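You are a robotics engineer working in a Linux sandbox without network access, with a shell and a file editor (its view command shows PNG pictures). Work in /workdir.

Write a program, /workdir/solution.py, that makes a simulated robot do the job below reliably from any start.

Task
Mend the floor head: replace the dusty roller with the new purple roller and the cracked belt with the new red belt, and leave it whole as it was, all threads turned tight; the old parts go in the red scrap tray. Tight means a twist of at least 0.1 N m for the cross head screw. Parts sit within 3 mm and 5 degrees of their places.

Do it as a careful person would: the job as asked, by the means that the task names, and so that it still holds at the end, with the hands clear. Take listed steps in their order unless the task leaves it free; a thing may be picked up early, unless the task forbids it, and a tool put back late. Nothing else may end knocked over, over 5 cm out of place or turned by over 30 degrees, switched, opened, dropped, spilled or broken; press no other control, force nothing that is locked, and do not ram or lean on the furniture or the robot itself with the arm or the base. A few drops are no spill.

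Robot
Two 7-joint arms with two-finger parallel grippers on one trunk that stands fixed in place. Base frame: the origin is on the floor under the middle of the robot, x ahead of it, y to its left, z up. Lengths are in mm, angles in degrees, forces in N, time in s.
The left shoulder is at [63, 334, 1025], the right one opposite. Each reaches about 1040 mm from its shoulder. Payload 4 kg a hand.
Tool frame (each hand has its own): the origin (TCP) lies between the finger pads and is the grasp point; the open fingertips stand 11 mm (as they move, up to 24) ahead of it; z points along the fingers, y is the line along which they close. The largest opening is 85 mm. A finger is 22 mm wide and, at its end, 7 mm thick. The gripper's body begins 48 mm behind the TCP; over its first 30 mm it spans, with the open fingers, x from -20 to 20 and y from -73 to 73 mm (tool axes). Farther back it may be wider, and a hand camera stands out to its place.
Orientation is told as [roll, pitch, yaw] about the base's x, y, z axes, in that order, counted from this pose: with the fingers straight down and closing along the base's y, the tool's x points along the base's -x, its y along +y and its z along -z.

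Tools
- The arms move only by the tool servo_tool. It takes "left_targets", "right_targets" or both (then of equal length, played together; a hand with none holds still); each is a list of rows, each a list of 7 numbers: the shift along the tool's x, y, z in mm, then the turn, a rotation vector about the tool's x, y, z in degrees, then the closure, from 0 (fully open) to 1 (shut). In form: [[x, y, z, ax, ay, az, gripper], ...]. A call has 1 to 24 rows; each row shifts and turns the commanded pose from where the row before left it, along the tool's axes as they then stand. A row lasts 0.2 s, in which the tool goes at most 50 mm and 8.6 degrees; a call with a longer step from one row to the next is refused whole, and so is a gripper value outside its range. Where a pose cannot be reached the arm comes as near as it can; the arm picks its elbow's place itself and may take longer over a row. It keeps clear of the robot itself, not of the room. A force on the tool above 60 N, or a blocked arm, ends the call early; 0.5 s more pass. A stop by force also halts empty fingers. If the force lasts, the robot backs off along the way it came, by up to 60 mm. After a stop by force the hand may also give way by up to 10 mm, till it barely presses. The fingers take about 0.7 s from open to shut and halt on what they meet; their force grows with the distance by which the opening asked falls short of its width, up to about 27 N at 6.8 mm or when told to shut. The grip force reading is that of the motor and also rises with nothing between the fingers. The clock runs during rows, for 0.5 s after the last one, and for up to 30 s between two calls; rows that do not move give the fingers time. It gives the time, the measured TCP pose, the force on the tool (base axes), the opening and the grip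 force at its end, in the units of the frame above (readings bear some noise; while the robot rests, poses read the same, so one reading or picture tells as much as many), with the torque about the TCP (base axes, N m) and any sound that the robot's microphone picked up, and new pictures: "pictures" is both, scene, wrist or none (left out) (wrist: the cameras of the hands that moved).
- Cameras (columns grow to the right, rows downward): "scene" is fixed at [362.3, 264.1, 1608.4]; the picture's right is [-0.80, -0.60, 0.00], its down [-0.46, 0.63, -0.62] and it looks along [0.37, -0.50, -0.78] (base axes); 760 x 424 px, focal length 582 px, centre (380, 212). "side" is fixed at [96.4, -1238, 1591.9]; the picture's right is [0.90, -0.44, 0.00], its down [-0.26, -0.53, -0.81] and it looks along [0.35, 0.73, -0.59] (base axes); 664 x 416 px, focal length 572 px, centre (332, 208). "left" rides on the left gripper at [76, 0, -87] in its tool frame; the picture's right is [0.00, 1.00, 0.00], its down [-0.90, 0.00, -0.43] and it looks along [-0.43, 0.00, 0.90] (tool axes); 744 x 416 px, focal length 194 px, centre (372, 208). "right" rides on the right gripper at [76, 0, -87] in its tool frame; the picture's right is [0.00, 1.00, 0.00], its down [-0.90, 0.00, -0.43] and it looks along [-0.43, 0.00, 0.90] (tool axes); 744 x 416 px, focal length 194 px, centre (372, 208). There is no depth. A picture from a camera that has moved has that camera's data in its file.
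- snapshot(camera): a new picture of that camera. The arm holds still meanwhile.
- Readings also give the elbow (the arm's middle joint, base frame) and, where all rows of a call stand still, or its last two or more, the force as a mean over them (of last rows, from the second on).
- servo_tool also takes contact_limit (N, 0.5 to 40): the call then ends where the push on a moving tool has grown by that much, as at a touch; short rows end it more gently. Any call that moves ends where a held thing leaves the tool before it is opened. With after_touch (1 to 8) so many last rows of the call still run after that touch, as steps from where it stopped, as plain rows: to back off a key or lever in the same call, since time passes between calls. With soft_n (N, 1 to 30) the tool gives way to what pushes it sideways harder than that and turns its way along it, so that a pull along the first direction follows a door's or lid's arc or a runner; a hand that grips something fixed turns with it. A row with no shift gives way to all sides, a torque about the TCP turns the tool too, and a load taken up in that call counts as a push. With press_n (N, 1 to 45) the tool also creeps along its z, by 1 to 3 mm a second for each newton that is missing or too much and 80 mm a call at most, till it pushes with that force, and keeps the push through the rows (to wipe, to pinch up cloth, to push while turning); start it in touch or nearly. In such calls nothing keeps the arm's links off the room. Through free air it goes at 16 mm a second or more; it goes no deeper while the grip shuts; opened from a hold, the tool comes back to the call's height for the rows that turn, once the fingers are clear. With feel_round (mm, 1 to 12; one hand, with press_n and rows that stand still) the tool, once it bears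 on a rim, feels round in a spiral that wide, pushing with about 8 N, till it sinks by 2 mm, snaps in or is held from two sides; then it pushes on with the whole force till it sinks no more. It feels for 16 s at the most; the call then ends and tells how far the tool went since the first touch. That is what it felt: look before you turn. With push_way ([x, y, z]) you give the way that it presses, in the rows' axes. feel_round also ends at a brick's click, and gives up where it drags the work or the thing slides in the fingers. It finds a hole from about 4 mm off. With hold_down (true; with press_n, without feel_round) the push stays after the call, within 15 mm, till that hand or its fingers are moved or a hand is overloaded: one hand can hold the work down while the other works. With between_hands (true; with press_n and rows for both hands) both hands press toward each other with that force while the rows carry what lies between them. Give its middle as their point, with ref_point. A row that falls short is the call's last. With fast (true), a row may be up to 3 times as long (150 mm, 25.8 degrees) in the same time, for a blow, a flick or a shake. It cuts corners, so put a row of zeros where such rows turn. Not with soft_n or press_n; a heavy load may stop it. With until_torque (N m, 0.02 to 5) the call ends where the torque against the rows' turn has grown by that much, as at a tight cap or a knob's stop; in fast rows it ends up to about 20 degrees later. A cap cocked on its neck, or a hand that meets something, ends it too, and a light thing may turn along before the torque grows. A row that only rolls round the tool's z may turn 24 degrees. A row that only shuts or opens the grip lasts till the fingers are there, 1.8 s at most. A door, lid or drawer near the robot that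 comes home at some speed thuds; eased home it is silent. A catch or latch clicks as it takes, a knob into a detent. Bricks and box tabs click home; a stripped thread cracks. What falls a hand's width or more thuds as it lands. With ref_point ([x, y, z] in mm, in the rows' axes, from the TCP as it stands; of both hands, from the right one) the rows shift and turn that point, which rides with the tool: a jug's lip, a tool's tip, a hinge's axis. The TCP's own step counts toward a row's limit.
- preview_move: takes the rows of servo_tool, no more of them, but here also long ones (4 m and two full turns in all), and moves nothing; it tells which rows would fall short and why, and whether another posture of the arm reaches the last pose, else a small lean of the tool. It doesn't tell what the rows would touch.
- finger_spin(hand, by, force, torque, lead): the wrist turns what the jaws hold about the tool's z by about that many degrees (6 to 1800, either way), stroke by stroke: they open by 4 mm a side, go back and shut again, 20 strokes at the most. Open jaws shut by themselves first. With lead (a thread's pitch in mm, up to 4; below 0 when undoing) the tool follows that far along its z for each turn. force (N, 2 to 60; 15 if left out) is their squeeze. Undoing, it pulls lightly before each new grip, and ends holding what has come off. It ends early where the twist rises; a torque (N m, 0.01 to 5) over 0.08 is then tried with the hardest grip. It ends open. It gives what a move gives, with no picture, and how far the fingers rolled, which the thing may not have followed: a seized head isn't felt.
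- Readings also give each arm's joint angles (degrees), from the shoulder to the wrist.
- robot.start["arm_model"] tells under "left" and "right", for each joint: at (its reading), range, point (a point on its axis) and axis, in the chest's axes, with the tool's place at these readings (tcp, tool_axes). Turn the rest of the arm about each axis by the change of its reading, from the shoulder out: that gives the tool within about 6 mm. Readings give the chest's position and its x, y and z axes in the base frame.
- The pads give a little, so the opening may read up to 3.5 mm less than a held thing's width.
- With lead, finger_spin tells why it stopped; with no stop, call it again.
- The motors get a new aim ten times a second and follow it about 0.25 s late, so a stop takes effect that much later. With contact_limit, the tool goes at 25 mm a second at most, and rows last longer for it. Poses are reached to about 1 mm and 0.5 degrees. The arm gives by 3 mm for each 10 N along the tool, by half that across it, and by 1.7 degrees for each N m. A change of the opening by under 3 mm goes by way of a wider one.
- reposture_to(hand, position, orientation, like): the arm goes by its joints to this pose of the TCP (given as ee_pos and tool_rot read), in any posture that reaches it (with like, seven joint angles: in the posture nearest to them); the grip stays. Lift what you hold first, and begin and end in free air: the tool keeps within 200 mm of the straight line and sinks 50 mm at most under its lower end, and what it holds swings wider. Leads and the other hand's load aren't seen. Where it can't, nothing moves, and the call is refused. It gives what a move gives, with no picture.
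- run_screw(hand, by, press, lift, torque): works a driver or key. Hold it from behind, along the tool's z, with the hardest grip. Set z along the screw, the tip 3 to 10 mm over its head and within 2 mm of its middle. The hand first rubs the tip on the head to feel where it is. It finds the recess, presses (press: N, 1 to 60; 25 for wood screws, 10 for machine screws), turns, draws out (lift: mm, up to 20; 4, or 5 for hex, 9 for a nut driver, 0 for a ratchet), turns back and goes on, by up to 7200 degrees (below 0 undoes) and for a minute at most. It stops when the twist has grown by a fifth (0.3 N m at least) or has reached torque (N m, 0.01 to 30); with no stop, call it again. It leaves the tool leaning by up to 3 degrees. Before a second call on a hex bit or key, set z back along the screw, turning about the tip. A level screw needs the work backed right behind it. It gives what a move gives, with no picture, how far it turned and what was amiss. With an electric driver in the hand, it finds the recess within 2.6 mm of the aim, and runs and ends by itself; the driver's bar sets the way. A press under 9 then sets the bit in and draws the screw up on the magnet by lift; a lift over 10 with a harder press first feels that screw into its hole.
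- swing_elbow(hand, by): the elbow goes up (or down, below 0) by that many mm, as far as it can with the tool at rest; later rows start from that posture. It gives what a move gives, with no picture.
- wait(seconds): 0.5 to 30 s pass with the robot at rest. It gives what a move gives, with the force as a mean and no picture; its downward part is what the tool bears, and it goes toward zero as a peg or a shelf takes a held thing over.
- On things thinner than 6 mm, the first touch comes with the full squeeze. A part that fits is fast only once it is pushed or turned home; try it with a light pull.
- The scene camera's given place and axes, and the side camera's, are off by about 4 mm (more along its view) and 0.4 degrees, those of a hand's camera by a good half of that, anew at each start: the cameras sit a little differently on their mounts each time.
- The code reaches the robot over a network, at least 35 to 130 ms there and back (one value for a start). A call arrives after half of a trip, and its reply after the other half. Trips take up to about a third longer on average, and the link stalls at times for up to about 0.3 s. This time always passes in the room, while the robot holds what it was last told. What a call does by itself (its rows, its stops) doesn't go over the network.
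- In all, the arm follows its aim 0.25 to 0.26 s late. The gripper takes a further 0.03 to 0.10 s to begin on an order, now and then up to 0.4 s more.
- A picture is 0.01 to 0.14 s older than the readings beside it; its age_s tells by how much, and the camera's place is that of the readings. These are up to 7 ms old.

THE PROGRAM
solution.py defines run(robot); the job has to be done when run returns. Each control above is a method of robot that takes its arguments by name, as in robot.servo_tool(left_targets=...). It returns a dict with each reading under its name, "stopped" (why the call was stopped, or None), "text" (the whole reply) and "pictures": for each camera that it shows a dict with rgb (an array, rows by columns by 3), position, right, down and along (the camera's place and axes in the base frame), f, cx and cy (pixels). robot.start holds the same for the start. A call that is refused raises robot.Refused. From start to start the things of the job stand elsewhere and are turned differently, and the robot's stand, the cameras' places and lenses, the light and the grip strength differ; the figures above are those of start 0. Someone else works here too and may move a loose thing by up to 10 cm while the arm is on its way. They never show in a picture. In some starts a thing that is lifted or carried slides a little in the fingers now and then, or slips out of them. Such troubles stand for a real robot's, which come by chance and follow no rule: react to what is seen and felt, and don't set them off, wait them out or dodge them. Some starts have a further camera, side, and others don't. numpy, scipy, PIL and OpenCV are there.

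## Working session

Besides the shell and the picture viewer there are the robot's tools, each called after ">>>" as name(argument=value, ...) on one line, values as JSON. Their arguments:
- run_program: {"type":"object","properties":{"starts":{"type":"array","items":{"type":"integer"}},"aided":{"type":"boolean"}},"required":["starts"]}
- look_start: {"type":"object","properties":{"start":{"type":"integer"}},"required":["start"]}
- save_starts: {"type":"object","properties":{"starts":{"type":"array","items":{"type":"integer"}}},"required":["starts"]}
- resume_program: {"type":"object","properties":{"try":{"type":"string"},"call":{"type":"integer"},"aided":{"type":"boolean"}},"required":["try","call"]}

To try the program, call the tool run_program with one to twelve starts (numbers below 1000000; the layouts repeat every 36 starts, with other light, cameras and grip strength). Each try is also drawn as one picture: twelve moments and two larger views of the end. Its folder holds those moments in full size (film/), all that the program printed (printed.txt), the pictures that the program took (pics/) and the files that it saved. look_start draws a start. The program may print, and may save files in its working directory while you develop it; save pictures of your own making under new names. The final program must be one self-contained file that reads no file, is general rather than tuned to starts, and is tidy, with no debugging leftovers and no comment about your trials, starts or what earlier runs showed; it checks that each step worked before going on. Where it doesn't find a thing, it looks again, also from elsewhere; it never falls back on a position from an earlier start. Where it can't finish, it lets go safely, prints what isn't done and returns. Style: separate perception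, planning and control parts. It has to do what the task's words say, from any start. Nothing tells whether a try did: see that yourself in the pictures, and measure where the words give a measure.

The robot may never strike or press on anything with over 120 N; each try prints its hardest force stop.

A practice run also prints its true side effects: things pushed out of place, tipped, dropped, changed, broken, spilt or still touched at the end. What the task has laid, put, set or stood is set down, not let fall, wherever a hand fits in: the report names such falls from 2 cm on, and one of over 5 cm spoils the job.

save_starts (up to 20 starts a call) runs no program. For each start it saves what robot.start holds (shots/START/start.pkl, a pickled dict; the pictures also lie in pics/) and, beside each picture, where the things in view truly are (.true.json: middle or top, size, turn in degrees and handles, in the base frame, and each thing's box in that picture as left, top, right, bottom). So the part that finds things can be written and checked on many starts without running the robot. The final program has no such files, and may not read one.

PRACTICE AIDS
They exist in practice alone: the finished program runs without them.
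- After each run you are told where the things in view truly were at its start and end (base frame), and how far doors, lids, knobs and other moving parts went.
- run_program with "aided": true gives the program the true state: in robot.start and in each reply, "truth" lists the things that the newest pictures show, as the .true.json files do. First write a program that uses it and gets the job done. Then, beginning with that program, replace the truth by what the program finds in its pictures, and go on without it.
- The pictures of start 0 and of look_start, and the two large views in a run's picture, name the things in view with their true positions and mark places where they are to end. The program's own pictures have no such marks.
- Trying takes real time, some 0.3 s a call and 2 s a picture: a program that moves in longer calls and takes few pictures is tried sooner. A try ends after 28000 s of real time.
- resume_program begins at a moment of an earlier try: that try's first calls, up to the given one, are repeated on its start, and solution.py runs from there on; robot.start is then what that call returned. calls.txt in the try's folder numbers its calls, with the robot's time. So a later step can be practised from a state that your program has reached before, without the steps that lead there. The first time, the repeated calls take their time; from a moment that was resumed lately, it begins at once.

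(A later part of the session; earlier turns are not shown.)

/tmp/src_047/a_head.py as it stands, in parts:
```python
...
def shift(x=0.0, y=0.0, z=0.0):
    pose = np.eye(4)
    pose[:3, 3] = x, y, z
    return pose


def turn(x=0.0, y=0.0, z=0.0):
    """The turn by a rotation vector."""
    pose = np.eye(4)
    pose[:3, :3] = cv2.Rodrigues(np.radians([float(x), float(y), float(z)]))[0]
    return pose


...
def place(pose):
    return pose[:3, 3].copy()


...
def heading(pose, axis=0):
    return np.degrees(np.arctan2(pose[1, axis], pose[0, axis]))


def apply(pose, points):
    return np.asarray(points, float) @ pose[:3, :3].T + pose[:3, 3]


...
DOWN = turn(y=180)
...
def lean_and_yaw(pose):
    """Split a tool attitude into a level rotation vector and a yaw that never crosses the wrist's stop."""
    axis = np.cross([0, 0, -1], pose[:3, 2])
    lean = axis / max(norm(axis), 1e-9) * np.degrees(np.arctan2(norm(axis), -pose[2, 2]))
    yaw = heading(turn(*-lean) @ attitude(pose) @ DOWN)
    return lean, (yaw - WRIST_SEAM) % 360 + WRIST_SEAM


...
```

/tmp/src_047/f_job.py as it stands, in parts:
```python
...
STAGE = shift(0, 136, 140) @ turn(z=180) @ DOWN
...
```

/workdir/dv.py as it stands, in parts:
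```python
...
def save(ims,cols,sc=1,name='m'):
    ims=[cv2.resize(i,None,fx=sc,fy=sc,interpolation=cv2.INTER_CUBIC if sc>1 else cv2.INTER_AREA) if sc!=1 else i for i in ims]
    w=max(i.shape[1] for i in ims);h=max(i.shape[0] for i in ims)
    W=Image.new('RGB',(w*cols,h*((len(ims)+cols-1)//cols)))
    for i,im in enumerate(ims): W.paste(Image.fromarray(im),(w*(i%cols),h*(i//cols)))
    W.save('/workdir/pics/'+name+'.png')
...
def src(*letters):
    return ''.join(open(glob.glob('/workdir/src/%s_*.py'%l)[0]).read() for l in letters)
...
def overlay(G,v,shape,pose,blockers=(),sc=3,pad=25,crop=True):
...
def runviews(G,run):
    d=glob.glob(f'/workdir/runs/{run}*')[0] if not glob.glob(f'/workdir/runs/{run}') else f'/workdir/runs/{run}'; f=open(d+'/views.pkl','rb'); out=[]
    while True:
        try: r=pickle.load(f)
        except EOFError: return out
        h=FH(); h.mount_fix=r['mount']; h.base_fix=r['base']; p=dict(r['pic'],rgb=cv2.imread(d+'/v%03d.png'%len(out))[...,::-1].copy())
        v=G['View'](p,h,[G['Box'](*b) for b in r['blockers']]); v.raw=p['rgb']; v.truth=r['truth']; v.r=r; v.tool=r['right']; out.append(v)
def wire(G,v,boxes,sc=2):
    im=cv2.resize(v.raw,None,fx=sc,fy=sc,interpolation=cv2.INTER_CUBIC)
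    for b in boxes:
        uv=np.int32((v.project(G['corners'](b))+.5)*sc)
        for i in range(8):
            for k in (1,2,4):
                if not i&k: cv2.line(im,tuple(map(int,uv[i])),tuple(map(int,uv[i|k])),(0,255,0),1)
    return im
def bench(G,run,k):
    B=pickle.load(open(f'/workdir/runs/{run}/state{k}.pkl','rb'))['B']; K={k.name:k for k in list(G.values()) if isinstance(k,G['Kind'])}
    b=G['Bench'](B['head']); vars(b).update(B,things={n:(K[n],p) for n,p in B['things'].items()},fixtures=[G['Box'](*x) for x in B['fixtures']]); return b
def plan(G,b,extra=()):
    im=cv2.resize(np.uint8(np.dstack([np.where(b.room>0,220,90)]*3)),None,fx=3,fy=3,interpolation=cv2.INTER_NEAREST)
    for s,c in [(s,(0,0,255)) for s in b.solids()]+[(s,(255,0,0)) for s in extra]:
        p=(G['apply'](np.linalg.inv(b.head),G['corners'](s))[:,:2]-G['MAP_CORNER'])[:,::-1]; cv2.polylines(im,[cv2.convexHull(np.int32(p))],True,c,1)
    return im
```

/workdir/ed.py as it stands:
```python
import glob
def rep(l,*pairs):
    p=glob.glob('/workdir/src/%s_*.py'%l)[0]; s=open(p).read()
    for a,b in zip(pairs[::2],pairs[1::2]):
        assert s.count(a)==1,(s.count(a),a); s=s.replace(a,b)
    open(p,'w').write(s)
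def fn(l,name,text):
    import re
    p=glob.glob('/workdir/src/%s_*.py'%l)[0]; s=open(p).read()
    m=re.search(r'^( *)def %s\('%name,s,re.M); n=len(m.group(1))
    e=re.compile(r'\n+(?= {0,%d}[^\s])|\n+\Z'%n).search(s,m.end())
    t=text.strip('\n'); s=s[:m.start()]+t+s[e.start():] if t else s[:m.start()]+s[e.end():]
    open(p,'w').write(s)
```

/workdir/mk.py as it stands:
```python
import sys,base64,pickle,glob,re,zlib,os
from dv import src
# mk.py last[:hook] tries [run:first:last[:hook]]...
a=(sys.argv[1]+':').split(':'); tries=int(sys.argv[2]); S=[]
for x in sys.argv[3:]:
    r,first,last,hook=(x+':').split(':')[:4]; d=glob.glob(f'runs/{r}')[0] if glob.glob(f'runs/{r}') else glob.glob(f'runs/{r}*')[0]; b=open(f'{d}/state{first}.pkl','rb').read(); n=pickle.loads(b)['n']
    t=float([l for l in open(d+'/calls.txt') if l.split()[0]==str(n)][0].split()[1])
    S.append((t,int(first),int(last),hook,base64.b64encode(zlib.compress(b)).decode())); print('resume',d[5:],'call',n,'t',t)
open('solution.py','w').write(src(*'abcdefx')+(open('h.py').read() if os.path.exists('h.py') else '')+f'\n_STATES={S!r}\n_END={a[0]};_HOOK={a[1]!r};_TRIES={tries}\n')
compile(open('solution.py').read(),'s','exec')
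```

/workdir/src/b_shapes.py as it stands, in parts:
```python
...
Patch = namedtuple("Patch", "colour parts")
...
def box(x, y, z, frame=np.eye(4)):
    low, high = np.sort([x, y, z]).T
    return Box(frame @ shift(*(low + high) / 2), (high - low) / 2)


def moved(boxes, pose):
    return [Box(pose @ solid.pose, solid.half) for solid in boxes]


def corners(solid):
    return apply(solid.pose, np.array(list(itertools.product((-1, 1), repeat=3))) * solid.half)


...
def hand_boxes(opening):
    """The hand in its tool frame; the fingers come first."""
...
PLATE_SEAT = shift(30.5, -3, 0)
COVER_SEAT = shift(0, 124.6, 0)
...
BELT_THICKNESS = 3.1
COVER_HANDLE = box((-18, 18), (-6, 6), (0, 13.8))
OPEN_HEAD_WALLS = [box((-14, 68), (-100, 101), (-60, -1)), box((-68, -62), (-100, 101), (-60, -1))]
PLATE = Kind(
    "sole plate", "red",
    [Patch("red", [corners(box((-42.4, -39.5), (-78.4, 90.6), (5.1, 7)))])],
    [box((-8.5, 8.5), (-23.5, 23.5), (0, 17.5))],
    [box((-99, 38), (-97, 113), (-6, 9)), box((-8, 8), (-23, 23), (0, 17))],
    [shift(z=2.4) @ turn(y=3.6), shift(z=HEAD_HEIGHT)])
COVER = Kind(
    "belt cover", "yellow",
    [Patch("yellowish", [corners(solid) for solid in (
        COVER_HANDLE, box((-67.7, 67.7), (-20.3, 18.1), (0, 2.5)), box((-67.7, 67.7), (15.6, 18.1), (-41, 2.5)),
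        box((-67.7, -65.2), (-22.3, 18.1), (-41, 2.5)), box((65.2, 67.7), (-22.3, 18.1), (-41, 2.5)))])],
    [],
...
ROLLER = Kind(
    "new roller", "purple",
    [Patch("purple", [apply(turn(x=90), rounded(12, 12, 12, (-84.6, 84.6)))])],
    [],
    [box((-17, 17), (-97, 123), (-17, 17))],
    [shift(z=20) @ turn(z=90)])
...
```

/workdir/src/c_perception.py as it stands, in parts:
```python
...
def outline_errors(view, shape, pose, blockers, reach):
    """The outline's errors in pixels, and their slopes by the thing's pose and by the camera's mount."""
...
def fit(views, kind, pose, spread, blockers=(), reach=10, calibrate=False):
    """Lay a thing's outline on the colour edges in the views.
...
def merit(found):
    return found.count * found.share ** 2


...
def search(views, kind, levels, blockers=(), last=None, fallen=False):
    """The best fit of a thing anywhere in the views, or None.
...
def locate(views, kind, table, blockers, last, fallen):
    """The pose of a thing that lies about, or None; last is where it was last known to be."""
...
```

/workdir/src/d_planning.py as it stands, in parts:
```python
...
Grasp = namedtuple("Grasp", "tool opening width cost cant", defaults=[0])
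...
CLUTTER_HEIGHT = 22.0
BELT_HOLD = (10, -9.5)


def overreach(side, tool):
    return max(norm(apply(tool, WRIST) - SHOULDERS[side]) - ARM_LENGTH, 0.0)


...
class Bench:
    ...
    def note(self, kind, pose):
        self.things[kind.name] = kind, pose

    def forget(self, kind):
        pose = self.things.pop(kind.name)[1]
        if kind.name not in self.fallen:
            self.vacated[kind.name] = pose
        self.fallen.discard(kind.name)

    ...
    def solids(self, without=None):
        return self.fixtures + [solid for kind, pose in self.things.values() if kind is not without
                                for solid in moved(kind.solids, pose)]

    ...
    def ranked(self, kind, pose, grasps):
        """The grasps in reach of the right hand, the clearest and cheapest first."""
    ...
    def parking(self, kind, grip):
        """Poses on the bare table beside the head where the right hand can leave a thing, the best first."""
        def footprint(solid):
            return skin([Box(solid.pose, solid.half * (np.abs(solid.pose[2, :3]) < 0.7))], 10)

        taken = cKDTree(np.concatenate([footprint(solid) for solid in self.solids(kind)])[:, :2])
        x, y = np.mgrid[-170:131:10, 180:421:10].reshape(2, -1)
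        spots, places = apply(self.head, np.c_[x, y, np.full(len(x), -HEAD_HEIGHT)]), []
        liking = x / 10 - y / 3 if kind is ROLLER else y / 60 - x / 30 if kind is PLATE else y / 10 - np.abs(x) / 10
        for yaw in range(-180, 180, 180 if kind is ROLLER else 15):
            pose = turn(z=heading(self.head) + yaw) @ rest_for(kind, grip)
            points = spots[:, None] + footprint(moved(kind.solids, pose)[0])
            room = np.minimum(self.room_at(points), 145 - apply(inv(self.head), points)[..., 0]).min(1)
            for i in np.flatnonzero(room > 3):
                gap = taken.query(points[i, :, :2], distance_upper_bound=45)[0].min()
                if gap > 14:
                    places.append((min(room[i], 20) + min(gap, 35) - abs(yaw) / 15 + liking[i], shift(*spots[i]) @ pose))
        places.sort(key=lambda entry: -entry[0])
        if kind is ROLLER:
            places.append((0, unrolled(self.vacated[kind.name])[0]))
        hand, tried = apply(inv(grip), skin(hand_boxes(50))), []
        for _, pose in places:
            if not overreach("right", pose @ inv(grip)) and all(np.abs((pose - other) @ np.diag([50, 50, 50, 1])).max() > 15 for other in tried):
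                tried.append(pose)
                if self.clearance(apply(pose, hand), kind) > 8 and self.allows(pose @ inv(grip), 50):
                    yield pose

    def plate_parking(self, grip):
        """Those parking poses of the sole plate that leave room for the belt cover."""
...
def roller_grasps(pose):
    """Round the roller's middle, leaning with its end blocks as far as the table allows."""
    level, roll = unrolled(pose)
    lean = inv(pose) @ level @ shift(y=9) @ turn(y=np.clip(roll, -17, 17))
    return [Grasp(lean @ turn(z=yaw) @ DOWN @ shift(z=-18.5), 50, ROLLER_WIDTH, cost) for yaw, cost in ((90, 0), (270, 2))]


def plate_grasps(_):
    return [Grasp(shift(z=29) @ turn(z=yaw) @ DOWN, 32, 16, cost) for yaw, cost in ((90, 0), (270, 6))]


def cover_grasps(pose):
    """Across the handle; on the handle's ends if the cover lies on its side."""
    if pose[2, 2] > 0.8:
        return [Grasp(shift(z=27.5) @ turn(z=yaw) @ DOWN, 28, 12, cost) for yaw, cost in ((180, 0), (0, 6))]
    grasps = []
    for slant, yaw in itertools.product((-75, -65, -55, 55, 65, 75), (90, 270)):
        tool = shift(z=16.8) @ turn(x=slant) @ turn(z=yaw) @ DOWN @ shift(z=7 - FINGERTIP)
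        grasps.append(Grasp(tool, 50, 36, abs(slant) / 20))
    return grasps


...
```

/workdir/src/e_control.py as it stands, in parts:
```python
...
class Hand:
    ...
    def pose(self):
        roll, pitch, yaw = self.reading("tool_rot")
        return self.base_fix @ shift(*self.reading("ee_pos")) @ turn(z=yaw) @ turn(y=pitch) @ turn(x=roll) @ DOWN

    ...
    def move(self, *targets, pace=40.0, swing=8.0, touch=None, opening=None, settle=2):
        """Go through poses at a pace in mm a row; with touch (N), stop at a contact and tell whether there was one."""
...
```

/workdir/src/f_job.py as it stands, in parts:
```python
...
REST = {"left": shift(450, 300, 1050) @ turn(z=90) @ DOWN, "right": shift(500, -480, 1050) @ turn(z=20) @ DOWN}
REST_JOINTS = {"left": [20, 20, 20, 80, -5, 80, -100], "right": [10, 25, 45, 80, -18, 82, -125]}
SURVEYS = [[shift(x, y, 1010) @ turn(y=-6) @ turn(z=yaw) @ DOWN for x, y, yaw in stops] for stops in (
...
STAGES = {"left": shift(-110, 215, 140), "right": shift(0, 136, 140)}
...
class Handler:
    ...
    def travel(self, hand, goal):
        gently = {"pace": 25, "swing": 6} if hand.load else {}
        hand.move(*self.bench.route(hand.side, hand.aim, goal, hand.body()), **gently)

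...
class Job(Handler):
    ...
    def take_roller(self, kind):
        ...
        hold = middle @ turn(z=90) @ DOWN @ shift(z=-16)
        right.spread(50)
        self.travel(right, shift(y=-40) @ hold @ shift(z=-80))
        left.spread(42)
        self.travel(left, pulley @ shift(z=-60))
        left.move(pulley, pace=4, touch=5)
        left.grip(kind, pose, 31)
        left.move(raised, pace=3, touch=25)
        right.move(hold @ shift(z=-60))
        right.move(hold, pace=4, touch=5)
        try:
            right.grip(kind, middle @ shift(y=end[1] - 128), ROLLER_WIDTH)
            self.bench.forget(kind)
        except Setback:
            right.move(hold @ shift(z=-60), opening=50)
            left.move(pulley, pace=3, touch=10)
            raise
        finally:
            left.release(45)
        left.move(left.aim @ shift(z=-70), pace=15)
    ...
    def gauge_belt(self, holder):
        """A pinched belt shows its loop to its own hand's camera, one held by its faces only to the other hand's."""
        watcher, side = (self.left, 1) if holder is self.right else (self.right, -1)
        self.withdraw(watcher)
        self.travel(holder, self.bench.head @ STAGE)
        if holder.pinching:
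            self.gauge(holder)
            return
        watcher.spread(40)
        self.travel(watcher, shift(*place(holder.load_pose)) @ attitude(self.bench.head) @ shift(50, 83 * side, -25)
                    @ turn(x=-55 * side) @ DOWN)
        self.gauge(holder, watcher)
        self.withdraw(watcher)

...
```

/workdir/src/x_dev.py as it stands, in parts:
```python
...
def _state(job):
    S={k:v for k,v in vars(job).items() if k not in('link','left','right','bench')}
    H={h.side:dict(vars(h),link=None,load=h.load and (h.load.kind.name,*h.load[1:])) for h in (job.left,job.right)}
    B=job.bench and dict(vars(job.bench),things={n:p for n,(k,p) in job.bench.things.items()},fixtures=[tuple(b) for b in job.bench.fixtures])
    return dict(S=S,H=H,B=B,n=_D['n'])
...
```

```bash
cd /workdir; python - <<'E'
from ed import *
rep('f','"left": [20, 20, 20, 80, -5, 80, -100]','"left": [8, 12, 4, 92, -1, 76, 87]',
 'self.travel(holder, self.bench.head @ STAGE)','self.travel(holder, self.bench.head @ STAGES[holder.side] @ turn(z=180) @ DOWN)',
 '''        right.move(hold @ shift(z=-60))
        right.move(hold, pace=4, touch=5)
        try:
''','''        try:
            right.move(hold @ shift(z=-60))
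            right.move(hold, pace=4, touch=5)
''')
rep('d','''            if not overreach("right", pose @ inv(grip)) and all(np.abs((pose - other) @ np.diag([50, 50, 50, 1])).max() > 15 for other in tried):
''','''            fresh = all(np.abs((pose - other) * [50, 50, 50, 1]).max() > 15 for other in tried)
            if fresh and not overreach("right", pose @ inv(grip)):
''')
rep('x',"if k not in('link','left','right','bench')","if k not in('link','left','right','bench','earlier_views')")
E
grep -n "STAGE" /tmp/src_047/f_job.py src/f_job.py
cat > t12.py <<'E'
from dv import *
import time,sys
G={}; exec(src(*'abcd'),G); globals().update({k:v for k,v in G.items() if k not in('plan','bench')})
ims=[]
for run in sys.argv[1:]:
    b=bench(G,run,3); ex=[]
    b.note(PLATE,b.head@PLATE_SEAT); b.note(COVER,b.head@COVER_SEAT); b.vacated[ROLLER.name]=b.pose(ROLLER)
    gp=inv(plate_grasps(None)[0].tool); gc=inv(cover_grasps(np.eye(4))[0].tool)
    t=time.time(); p=next(b.plate_parking(gp),None); out=[run,'%.1f'%(time.time()-t)]
    if p is None:
        r=next(b.parking(ROLLER,inv(roller_grasps(np.eye(4))[0].tool)),None); out+=['ROLLER',place(inv(b.head)@r)]; b.note(ROLLER,r)
        t=time.time(); p=next(b.plate_parking(gp),None); out+=['%.1f'%(time.time()-t)]
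    if p is not None:
        b.note(PLATE,p); c=next(b.parking(COVER,gc)); ex=moved(PLATE.solids,p)+moved(COVER.solids,c)
        out+=[place(inv(b.head)@p),round(heading(p)),place(inv(b.head)@c),round(heading(c))]
    print(*out)
    ims.append(plan(G,b,ex)[:, 380:])
save(ims,3,0.7)
E
ls runs | tail -40 | tr '\n' ' '; python t12.py 042_start20 034_start10 037_start12 042_start13 047_start56 047_start38 047_start51 047_start41 047_start48
```

```text
/tmp/src_047/f_job.py:14:STAGE = shift(0, 136, 140) @ turn(z=180) @ DOWN
/tmp/src_047/f_job.py:451:        self.travel(holder, self.bench.head @ STAGE)
src/f_job.py:15:STAGES = {"left": shift(-110, 215, 140), "right": shift(0, 136, 140)}
src/f_job.py:554:        self.travel(holder, self.bench.head @ STAGES[holder.side] @ turn(z=180) @ DOWN)
031_start20 031_start26 031_start27 031_start9 032_start26 033_start12 033_start13 033_start9 034_start10 034_start12 034_start13 034_start9 035_start12 036_start10 037_start12 037_start26 037_start34 037_start6 038_start34 039_start26 040_start34 041_start26 042_start13 042_start20 042_start26 042_start9 043_start26 044_start26 045_start26 046_start26 047_start36 047_start38 047_start41 047_start43 047_start45 047_start48 047_start49 047_start51 047_start56 047_start60 042_start20 0.8 ROLLER [ 20. 240. -40.] 1.4 [-60.  370.  -57.6] 90 [ -0. 180. -20.] 0
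034_start10 2.1 [-80.  300.  -57.6] -90 [-160.  180.  -20.] 90
037_start12 1.5 [-90.  280.  -57.6] 0 [  0. 300. -20.] 90
042_start13 1.5 [-90.  280.  -57.6] 0 [ -0. 330. -20.] 90
047_start56 0.9 ROLLER [ 20. 220. -40.] 1.5 [-60.  370.  -57.6] 90 [-150.  180.  -20.] 90
047_start38 1.4 [-70.  380.  -57.6] 90 [-140.  190.  -20.] 90
047_start51 1.4 [-40.  310.  -57.6] -90 [-120.  190.  -20.] 90
047_start41 1.5 [-70.  280.  -57.6] 0 [ 20. 320. -20.] 90
047_start48 1.4 [-70.  290.  -57.6] 0 [ 20. 270. -20.] 90
```

View /workdir/pics/m.png

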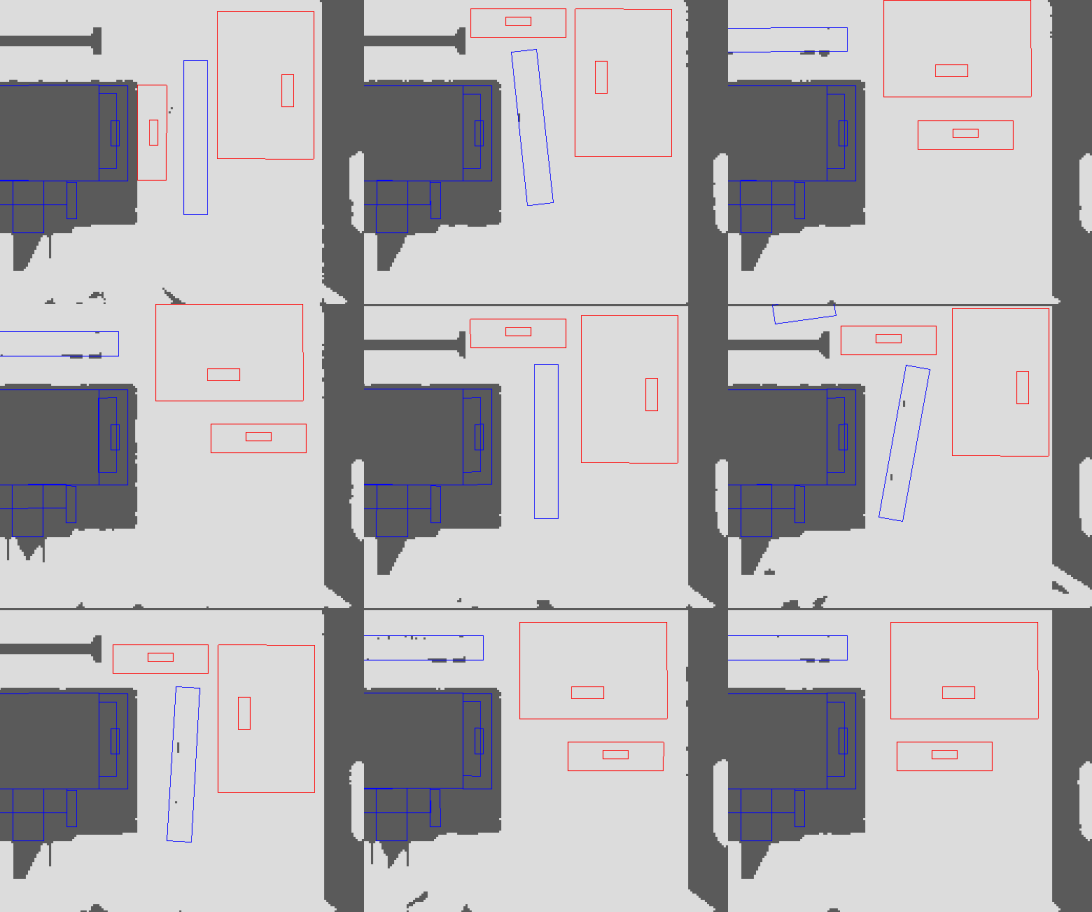

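```bash
cd /workdir; python - <<'E'
from ed import *
rep('d','''        taken = cKDTree(np.concatenate([footprint(solid) for solid in self.solids(kind)])[:, :2])
''','''        solids = self.solids(kind) + moved([BELT_WORKSPACE], self.head)
        taken = cKDTree(np.concatenate([footprint(solid) for solid in solids])[:, :2])
''','BELT_HOLD = (10, -9.5)\n','BELT_HOLD = (10, -9.5)\nBELT_WORKSPACE = box((-68, 68), (101, 165), (-60, 0))\n')
E
python t12.py 042_start20 034_start10 047_start56 047_start38 047_start51; grep -n "VIEW\|SETB\|SPOT\|STEP" runs/047_start45/log.txt | tail -32 | cut -c1-170
```

```text
042_start20 0.9 ROLLER [ 20. 240. -40.] 1.5 [-60.  370.  -57.6] 90 [-150.  180.  -20.] 90
034_start10 2.3 [-80.  300.  -57.6] -90 [-160.  180.  -20.] 90
047_start56 1.0 ROLLER [ 20. 220. -40.] 1.7 [-60.  370.  -57.6] 90 [-150.  180.  -20.] 90
047_start38 1.6 [-70.  380.  -57.6] 90 [-140.  190.  -20.] 90
047_start51 1.5 [-40.  310.  -57.6] -90 [-120.  190.  -20.] 90
115:97 VIEW 20 right
117:99 VIEW 21 right
119:101 VIEW 22 right
120:SPOT new roller [ 552.3 -249.   742.7] [ 0.  -0.   0.1] | T [552, -248, 743] -90.0 0
121:SPOT new belt [ 843.3 -364.1  726. ] [52.4 90.7 90.7] | T [842, -364, 724] -87.0 90
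123:103 VIEW 23 right
125:105 VIEW 24 right
126:SPOT sole plate [ 685.1 -264.3  785.7] [-0.  -0.   0.1] | T [685, -263, 786] -90.0 0
129:109 VIEW 25 right
135:115 VIEW 26 right
141:STEP 4 take off the belt cover call 120 t 245.5 real 412
144:123 VIEW 27 right
146:125 VIEW 28 right
147:SPOT belt cover [ 685.2 -147.2  768. ] [1.4 0.1 0.1] | T [685, -146, 767] -90.0 0
150:129 VIEW 29 right
156:135 VIEW 30 right
159:SETBACK the belt cover slipped out of the fingers
167:145 VIEW 31 right
169:147 VIEW 32 right
170:SPOT belt cover [563.8   2.4 753. ] [ 0.  -0.  42.1] | T [562, 5, 745] 132.0 115
174:152 VIEW 33 right
175:SETBACK the belt cover is no longer where it was
183:160 VIEW 34 right
185:162 VIEW 35 right
186:SPOT belt cover [564.3   1.5 752.6] [-6.2 -2.8 42.1] | T [562, 5, 745] 132.0 115
190:167 VIEW 36 right
191:SETBACK the belt cover is no longer where it was
199:175 VIEW 37 right
201:177 VIEW 38 right
202:SPOT belt cover [564.4   1.7 752.7] [-6.1 -2.9 42.1] | T [562, 5, 745] 132.0 115
206:182 VIEW 39 right
207:SETBACK the belt cover is no longer where it was
```

```bash
cd /workdir; cat > t13.py <<'E'
from dv import *
import time,sys
G={}; exec(src(*'abcd'),G); globals().update({k:v for k,v in G.items() if k not in('plan','bench')})
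V=runviews(G,'047_start45'); b=bench(G,'047_start45',4)
vs=[V[i] for i in (31,32,33)]
t=time.time()
f=search(vs,COVER,[b.table],moved(OPEN_HEAD_WALLS,b.head),None,True)
print(time.time()-t,apply(f.pose,(0,-2.5,-13)),np.degrees(np.arccos(f.pose[2,2])),f.pose[:3,:3],f[1:])
b.note(COVER,f.pose)
R=b.ranked(COVER,f.pose,cover_grasps(f.pose)); print(len(R))
for g in R[:6]:
    T=f.pose@g.tool; print(place(T),lean_and_yaw(T))
g=R[0]
b.forget(COVER)
for p in itertools.islice(b.parking(COVER,inv(g.tool)),5): print(place(inv(b.head)@p),heading(p),lean_and_yaw(p@g.tool))
save([overlay(G,v,COVER.shape,f.pose) for v in vs]+[wire(G,vs[0],moved(hand_boxes(50),f.pose@R[0].tool),1)],2)
E
python t13.py
```

```text
5.9818456172943115 [569.36  -4.09 742.22] 150.0730429810989 [[-0.74 -0.58  0.33]
 [-0.67  0.64 -0.37]
 [ 0.   -0.5  -0.87]] (0.9282051282051282, 543)
0Traceback (most recent call last):
  File "/workdir/t13.py", line 13, in <module>
    g=R[0]
      ~^^^
IndexError: list index out of range
```

View /workdir/pics/m.png

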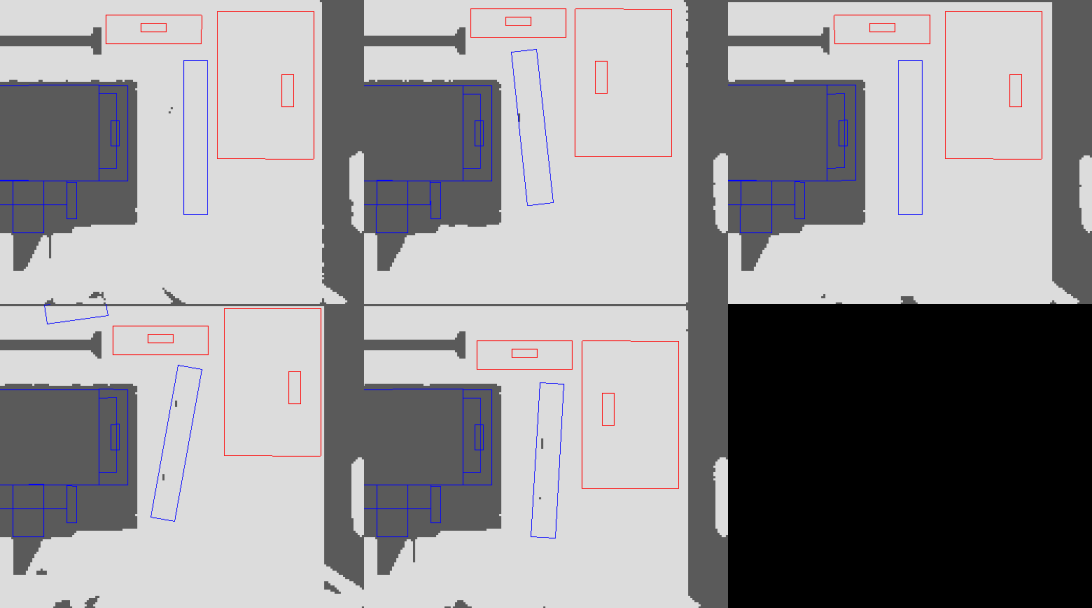

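```bash
cd /workdir; cat > t13.py <<'E'
from dv import *
import time,sys
G={}; exec(src(*'abcd'),G); globals().update({k:v for k,v in G.items() if k not in('plan','bench')})
V=runviews(G,'047_start45'); b=bench(G,'047_start45',4)
vs=[V[i] for i in (31,32,33)]
t=time.time()
allf=[]; f0=G['fit']
def f1(*a,**k):
    r=f0(*a,**k); allf.append(r); return r
G['fit']=f1
f=search(vs,COVER,[b.table],moved(OPEN_HEAD_WALLS,b.head),None,True)
for g in sorted(allf,key=merit)[::-1][:12]: print(apply(g.pose,(0,-2.5,-13)),'%.0f'%np.degrees(np.arccos(g.pose[2,2])),g.pose[2,:3],round(heading(g.pose)),'%.2f %d'%g[1:],'%.0f'%merit(g),'low %.1f'%(apply(g.pose,np.concatenate(COVER.shape[0].parts))[:,2].min()-b.table))
save([overlay(G,v,COVER.shape,f.pose) for v in vs],3)
E
python t13.py
```

```text
[569.36  -4.09 742.22] 150 [ 0.   -0.5  -0.87] -138 0.93 543 468 low -5.1
[562.19   3.79 745.85] 113 [-0.01 -0.92 -0.39] 42 0.92 542 462 low 0.7
[562.19   3.79 745.84] 113 [-0.01 -0.92 -0.39] 42 0.92 540 459 low 0.6
[562.19   3.79 745.85] 113 [-0.01 -0.92 -0.39] 42 0.92 540 457 low 0.6
[562.19   3.78 745.82] 113 [-0.01 -0.92 -0.39] 42 0.92 539 456 low 0.6
[562.2    3.8  745.84] 113 [-0.01 -0.92 -0.39] 42 0.92 538 455 low 0.7
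[562.2   3.8 745.9] 113 [-0.01 -0.92 -0.39] 42 0.92 540 452 low 0.7
[562.19   3.79 745.85] 113 [-0.01 -0.92 -0.39] 42 0.91 536 447 low 0.7
[564.41   1.63 753.04] 7 [ 0.   -0.12  0.99] 42 0.71 550 276 low 3.0
[564.4    1.62 753.04] 7 [ 0.   -0.11  0.99] 42 0.71 548 275 low 3.1
[564.39   1.6  753.04] 7 [ 0.   -0.11  0.99] 42 0.71 547 273 low 3.0
[562.54   3.8  747.51] 110 [ 0.   -0.94 -0.35] 42 0.77 459 273 low 2.9
```

View /workdir/pics/m.png

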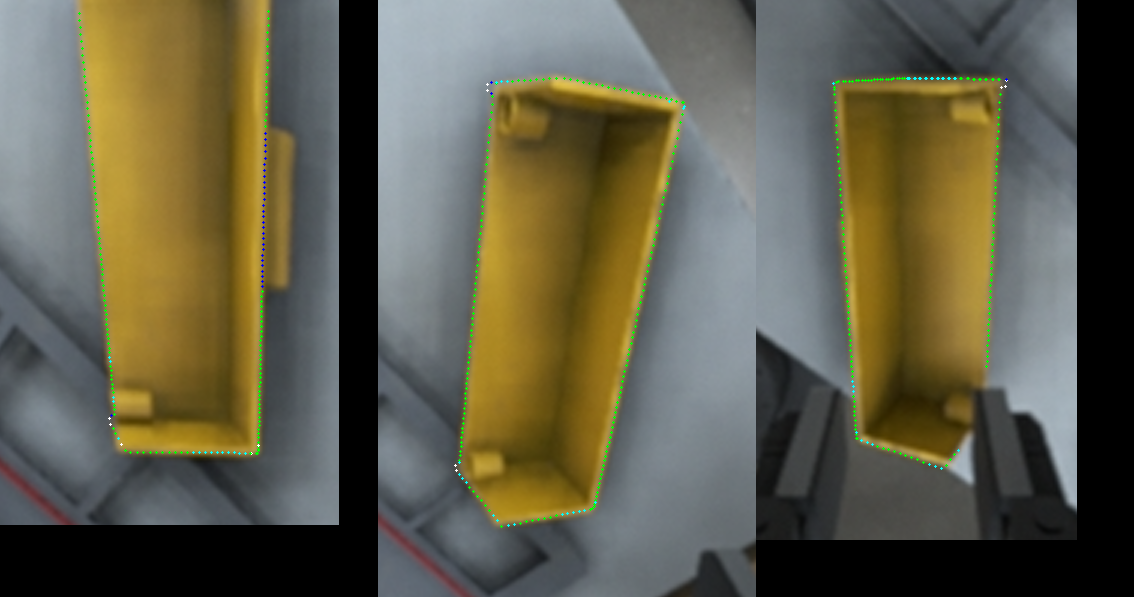

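```bash
cd /workdir; cat >> t13.py <<'E'
f=sorted(allf,key=merit)[-2]
save([overlay(G,v,COVER.shape,f.pose) for v in vs],3)
E
python t13.py >/dev/null
```

```text
(no output)
```

View /workdir/pics/m.png

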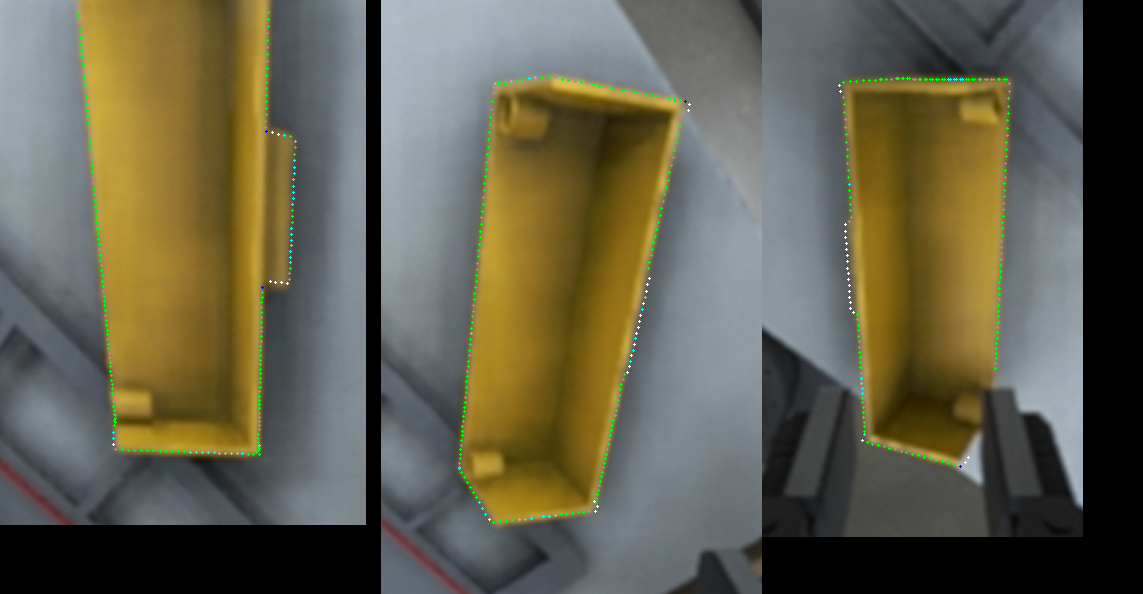

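```bash
cd /workdir; grep -n -B3 "SPOT belt cover" runs/047_start36/log.txt | grep "VIEW\|SPOT" | cut -c1-150; cat > t14.py <<'E'
from dv import *
import time,sys
G={}; exec(src(*'abcd'),G); globals().update({k:v for k,v in G.items() if k not in('plan','bench')})
sets=[]
V=runviews(G,'047_start45'); b=bench(G,'047_start45',4)
vs=[V[i] for i in (31,32,33)]
p=shift(562.2,3.8,745.85)@turn(z=42)@turn(x=-113)@shift(0,2.5,13); sets.append([vs,p])
import re
for run in ('047_start36',):
    V=runviews(G,run); L=open(f'runs/{run}/log.txt').read().split('\n'); i=[k for k,l in enumerate(L) if l.startswith('SPOT belt cover')][-1]
    ids=[int(l.split()[2]) for l in L[i-4:i+7] if ' VIEW ' in l]; vs=[V[k] for k in ids]; print(ids)
    b=bench(G,run,9); sets.append([vs,locate(vs,COVER,b.table,(),b.pose(COVER),False)])
def kind(q):
    hx,hy0,hy1,hz,ty,ey,zb,X=q
    return COVER._replace(shape=[Patch("yellowish",[corners(s) for s in (box((-hx,hx),(hy0,hy1),(0,hz)),box((-X,X),(ty,18.1),(0,2.5)),box((-X,X),(15.6,18.1),(zb,2.5)),box((-X,2.5-X),(ey,18.1),(zb,2.5)),box((X-2.5,X),(ey,18.1),(zb,2.5)))])])
def cost(q,upd=False):
    K=kind(q); c=[]
    for s in sets:
        f=fit(s[0],K,s[1],(5,5,5,3,3,3),reach=3)
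        if upd: s[1]=f.pose; print(f[1:])
        e=np.concatenate([outline_errors(v,K.shape,f.pose,[],3)[0] for v in s[0]]); c.append(np.minimum(np.nan_to_num(e,nan=2)**2,4).mean())
    return sum(c)
q=np.array([20,-5,6,13.8,-20.3,-20.3,-41,67.7]); best=cost(q,True)
for st in (1,1,.5,.5):
    for i in range(8):
        for d in (st,-st):
            r=q.copy(); r[i]+=d; c=cost(r)
            if c<best: best,q=c,r; break
    print(q,cost(q,True))
E
python t14.py
```

```text
160-137 VIEW 29 right
162-139 VIEW 30 right
163:SPOT belt cover [ 684.6 -145.5  767.6] [0.9 0.2 0.1] | T [685, -146, 767] -90.0 0
301-266 VIEW 47 right
303-268 VIEW 48 right
304:SPOT belt cover [536.4  65.2 747.2] [-0.  -0.  90.3] | T [536, 64, 747] 0.0 0
[47, 48, 49]
(0.8788870703764321, 537)
(0.9263301500682128, 679)
(0.9902439024390244, 609)
(0.9263301500682128, 679)
[ 19.   -4.    7.   13.8 -20.3 -21.3 -40.   67.7] 0.5466420051789032
(0.9902439024390244, 609)
(0.9304229195088677, 682)
[ 19.   -4.    7.   13.8 -20.3 -21.3 -40.   67.7] 0.5344900546935772
(0.988599348534202, 607)
(0.9262295081967213, 678)
[ 19.   -4.    7.   13.8 -20.3 -21.3 -40.   67.7] 0.5419799810543626
(0.990228013029316, 608)
(0.9275956284153005, 679)
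[ 19.   -4.    7.   13.8 -20.3 -21.3 -40.   67.7] 0.5522833033602093
```

```bash
cd /workdir; grep -h "^put\|GAUGE belt cover\|seated belt cover" runs/04[3-7]*/log.txt | cut -c1-170; grep -A8 "SPOT belt cover" runs/047_start36/log.txt | grep " w 1[0-9]" | cut -c1-120
```

```text
GAUGE belt cover [ 685.7 -144.1  833.5] [-0.2  3.   0.3] d [1.9 0.  5.9] [-0.  3. -0.] 0.58 70 | T [686, -146, 832] -90.0 0
put [1.2 2.5 2.8]
GAUGE belt cover [ 684.2 -144.1  823.6] [-0.3  4.7 -0.2] d [ 1.2 -0.  -2.2] [-0.   4.8  0. ] 0.46 58 | T [684, -144, 827] -90.0 0
put [ 2.   0.5 -1.7]
seated belt cover [-0.3 -1.   0.7] [ 1.1  0.4 -0. ] (0.8023255813953488, 345) [685, -146, 767] -90.0 0
put [ 0.7 -0.7  2.3]
GAUGE belt cover [ 684.4 -145.   822.5] [ 1.3 -1.4  0.4] d [-0.8 -0.   0.1] [-0.  -1.8 -0. ] 0.76 91 | T [685, -146, 822] -90.0 0
GAUGE belt cover [ 683.9 -140.6  828.7] [-0.1 -1.2  0.3] d [-1.7 -0.   0.8] [-0.  -1.3  0. ] 0.80 96 | T [684, -141, 828] -90.0 0
put [ 0.2 -0.1  1.4]
seated belt cover [0.4 0.2 0. ] [ 0. -0. -0.] (0.8047058823529412, 342) [685, -146, 767] -90.0 0
put [ 0.1 -0.2  2.3]
GAUGE belt cover [ 686.3 -145.7  823.5] [-0.1 -1.2 -0.1] d [-0.1  0.   0.5] [ 0.  -1.2  0. ] 0.72 86 | T [685, -146, 823] -90.0 0
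GAUGE belt cover [ 682.6 -144.3  822.5] [ 0.  -2.2  0.2] d [-3.1 -0.   0.1] [-0.  -2.1 -0. ] 0.92 107 | T [686, -145, 822] -90.0 2
GAUGE belt cover [ 685.3 -147.5  822.3] [ 1.5 -1.6  0.1] d [-0.4 -0.   0.6] [-0.  -1.5 -0. ] 0.86 105 | T [685, -148, 821] -90.0 1
GAUGE belt cover [ 685.1 -194.9  823.8] [ 0.4 -1.1  0.1] d [-0.5 -0.   0.7] [-0.  -1.2  0. ] 0.83 100 | T [686, -195, 823] -90.0 0
GAUGE belt cover [ 686.2 -147.4  823.1] [-0.2 -1.2  0.1] d [ 0.3 -0.   0.8] [-0.  -1.2 -0. ] 0.97 116 | T [685, -148, 822] -90.0 0
GAUGE belt cover [ 685.3 -149.6  822.7] [ 1.3 -1.3 -0. ] d [-0.8 -0.   1.3] [-0.  -1.8 -0. ] 0.70 83 | T [685, -150, 822] -90.0 1
GAUGE belt cover [ 685.2 -149.5  822.6] [ 1.3 -1.4 -0. ] d [-0.1 -0.  -0. ] [-0.  -0.1 -0. ] 0.70 83 | T [685, -150, 822] -90.0 1
GAUGE belt cover [ 685.3 -149.5  822.6] [ 1.3 -1.3 -0. ] d [ 0.1 -0.   0. ] [-0.   0.1 -0. ] 0.71 85 | T [685, -150, 822] -90.0 1
147 r 2  686,-143.9,808.1   -1.3,-0.4,-179.6 F -0.1,-0.5,0.7 M 0.01,-0.04,0 w 11.8 
148 r 16 c 686.3,-143.4,862.9   -1.3,-0.4,-179.6 F 0.7,0.5,0.3 M 0.02,0.04,-0.02 w 11.8 
277 r 2  534,65,788.6   0,0,-89.6 F -0.2,-0.3,0.4 M 0.01,0.01,0.01 w 11.9 
```

```bash
cd /workdir; python - <<'E'
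from ed import *
rep('b','COVER_HANDLE = box((-18, 18), (-6, 6), (0, 13.8))','COVER_HANDLE = box((-19, 19), (-4.5, 6.5), (0, 13.8))',
'box((-67.7, 67.7), (15.6, 18.1), (-41, 2.5)),','box((-67.7, 67.7), (15.6, 18.1), (-40, 2.5)),',
'box((-67.7, -65.2), (-22.3, 18.1), (-41, 2.5)), box((65.2, 67.7), (-22.3, 18.1), (-41, 2.5))','box((-67.7, -65.2), (-21.3, 18.1), (-40, 2.5)), box((65.2, 67.7), (-21.3, 18.1), (-40, 2.5))')
E
cat >> t13.py <<'E'
f=sorted(allf,key=merit)[-1]
b.note(COVER,f.pose)
R=b.ranked(COVER,f.pose,cover_grasps(f.pose)); print(len(R))
for g in cover_grasps(f.pose):
    T=f.pose@g.tool; print(place(T),lean_and_yaw(T),min(corners(s)[:,2].min() for s in moved(hand_boxes(50),T))-b.table,overreach('right',T))
E
python t13.py
```

```text
[562.4    3.55 746.35] 115 [-0.01 -0.91 -0.42] 42 0.99 602 592 low 1.0
[562.41   3.54 746.32] 115 [-0.01 -0.91 -0.42] 42 0.99 603 591 low 1.0
[562.41   3.54 746.33] 115 [-0.01 -0.91 -0.42] 42 0.99 602 590 low 1.0
[562.43   3.57 746.3 ] 115 [-0.   -0.91 -0.42] 42 0.99 602 586 low 1.2
[562.4    3.53 746.3 ] 115 [-0.01 -0.91 -0.42] 42 0.99 601 585 low 0.9
[562.4    3.53 746.33] 115 [-0.01 -0.91 -0.42] 42 0.99 600 584 low 1.0
[562.4    3.54 746.33] 115 [-0.01 -0.91 -0.42] 42 0.99 599 581 low 1.0
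[569.12  -3.8  743.08] 150 [ 0.   -0.5  -0.86] -138 0.93 539 467 low -4.4
[570.29  -4.96 748.76] 65 [0.   0.91 0.42] 42 0.80 593 381 low 0.6
[564.38   1.63 753.04] 6 [ 0.   -0.11  0.99] 42 0.71 549 276 low 4.1
[564.39   1.65 753.05] 6 [ 0.   -0.11  0.99] 42 0.71 549 275 low 4.0
[564.38   1.63 753.03] 6 [ 0.   -0.11  0.99] 42 0.71 548 275 low 4.1
5
[546.68  20.66 714.93] (array([130.66, 109.43,   0.  ]), np.float64(127.7737044034734)) -337.95162013131477 135.4295134889784
[546.68  20.66 714.93] (array([130.66, 109.43,   0.  ]), np.float64(307.7737044034734)) -337.95162013131477 135.4295134889784
[544.7   22.85 714.69] (array([ -26.35, -177.49,   -0.  ]), np.float64(211.0257538875063)) -335.6316671393272 132.79344401740343
[544.7   22.85 714.69] (array([ -26.35, -177.49,   -0.  ]), np.float64(31.025753887507776)) -335.6316671393271 132.79344401740343
[542.72  25.04 714.97] (array([-121.87, -117.88,   -0.  ]), np.float64(136.03938120750854)) -337.70767004528864 126.80116774277246
[542.72  25.04 714.97] (array([-121.87, -117.88,   -0.  ]), np.float64(316.0393812075085)) -337.7076700452887 126.80116774277246
[535.08  33.74 740.3 ] (array([-44.35, -39.76,  -0.  ]), np.float64(132.29512188720125)) 0.08810480107501917 0.0
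[535.08  33.74 740.3 ] (array([-44.35, -39.76,  -0.  ]), np.float64(312.2951218872012)) -22.72054384555736 0.0
[536.24  32.47 742.72] (array([-36.96, -33.02,  -0.  ]), np.float64(132.25519052347718)) 0.5815309172880916 0.0
[536.24  32.47 742.72] (array([-36.96, -33.02,  -0.  ]), np.float64(312.25519052347715)) 0.5815309172880916 0.0
[537.67  30.92 744.8 ] (array([-29.56, -26.29,  -0.  ]), np.float64(132.2183595389058)) 1.4151425599351342 0.0
[537.67  30.92 744.8 ] (array([-29.56, -26.29,  -0.  ]), np.float64(312.21835953890576)) 1.4151425599351342 0.0
```

```bash
cd /workdir; python - <<'E'
from ed import *
rep('d','Grasp(tool, 50, 36, abs(slant) / 20)','Grasp(tool, 52, 38, abs(slant) / 20)')
E
python mk.py 14 4; rm -rf /tmp/src_048; cp -r src /tmp/src_048
```

```text
(no output)
```

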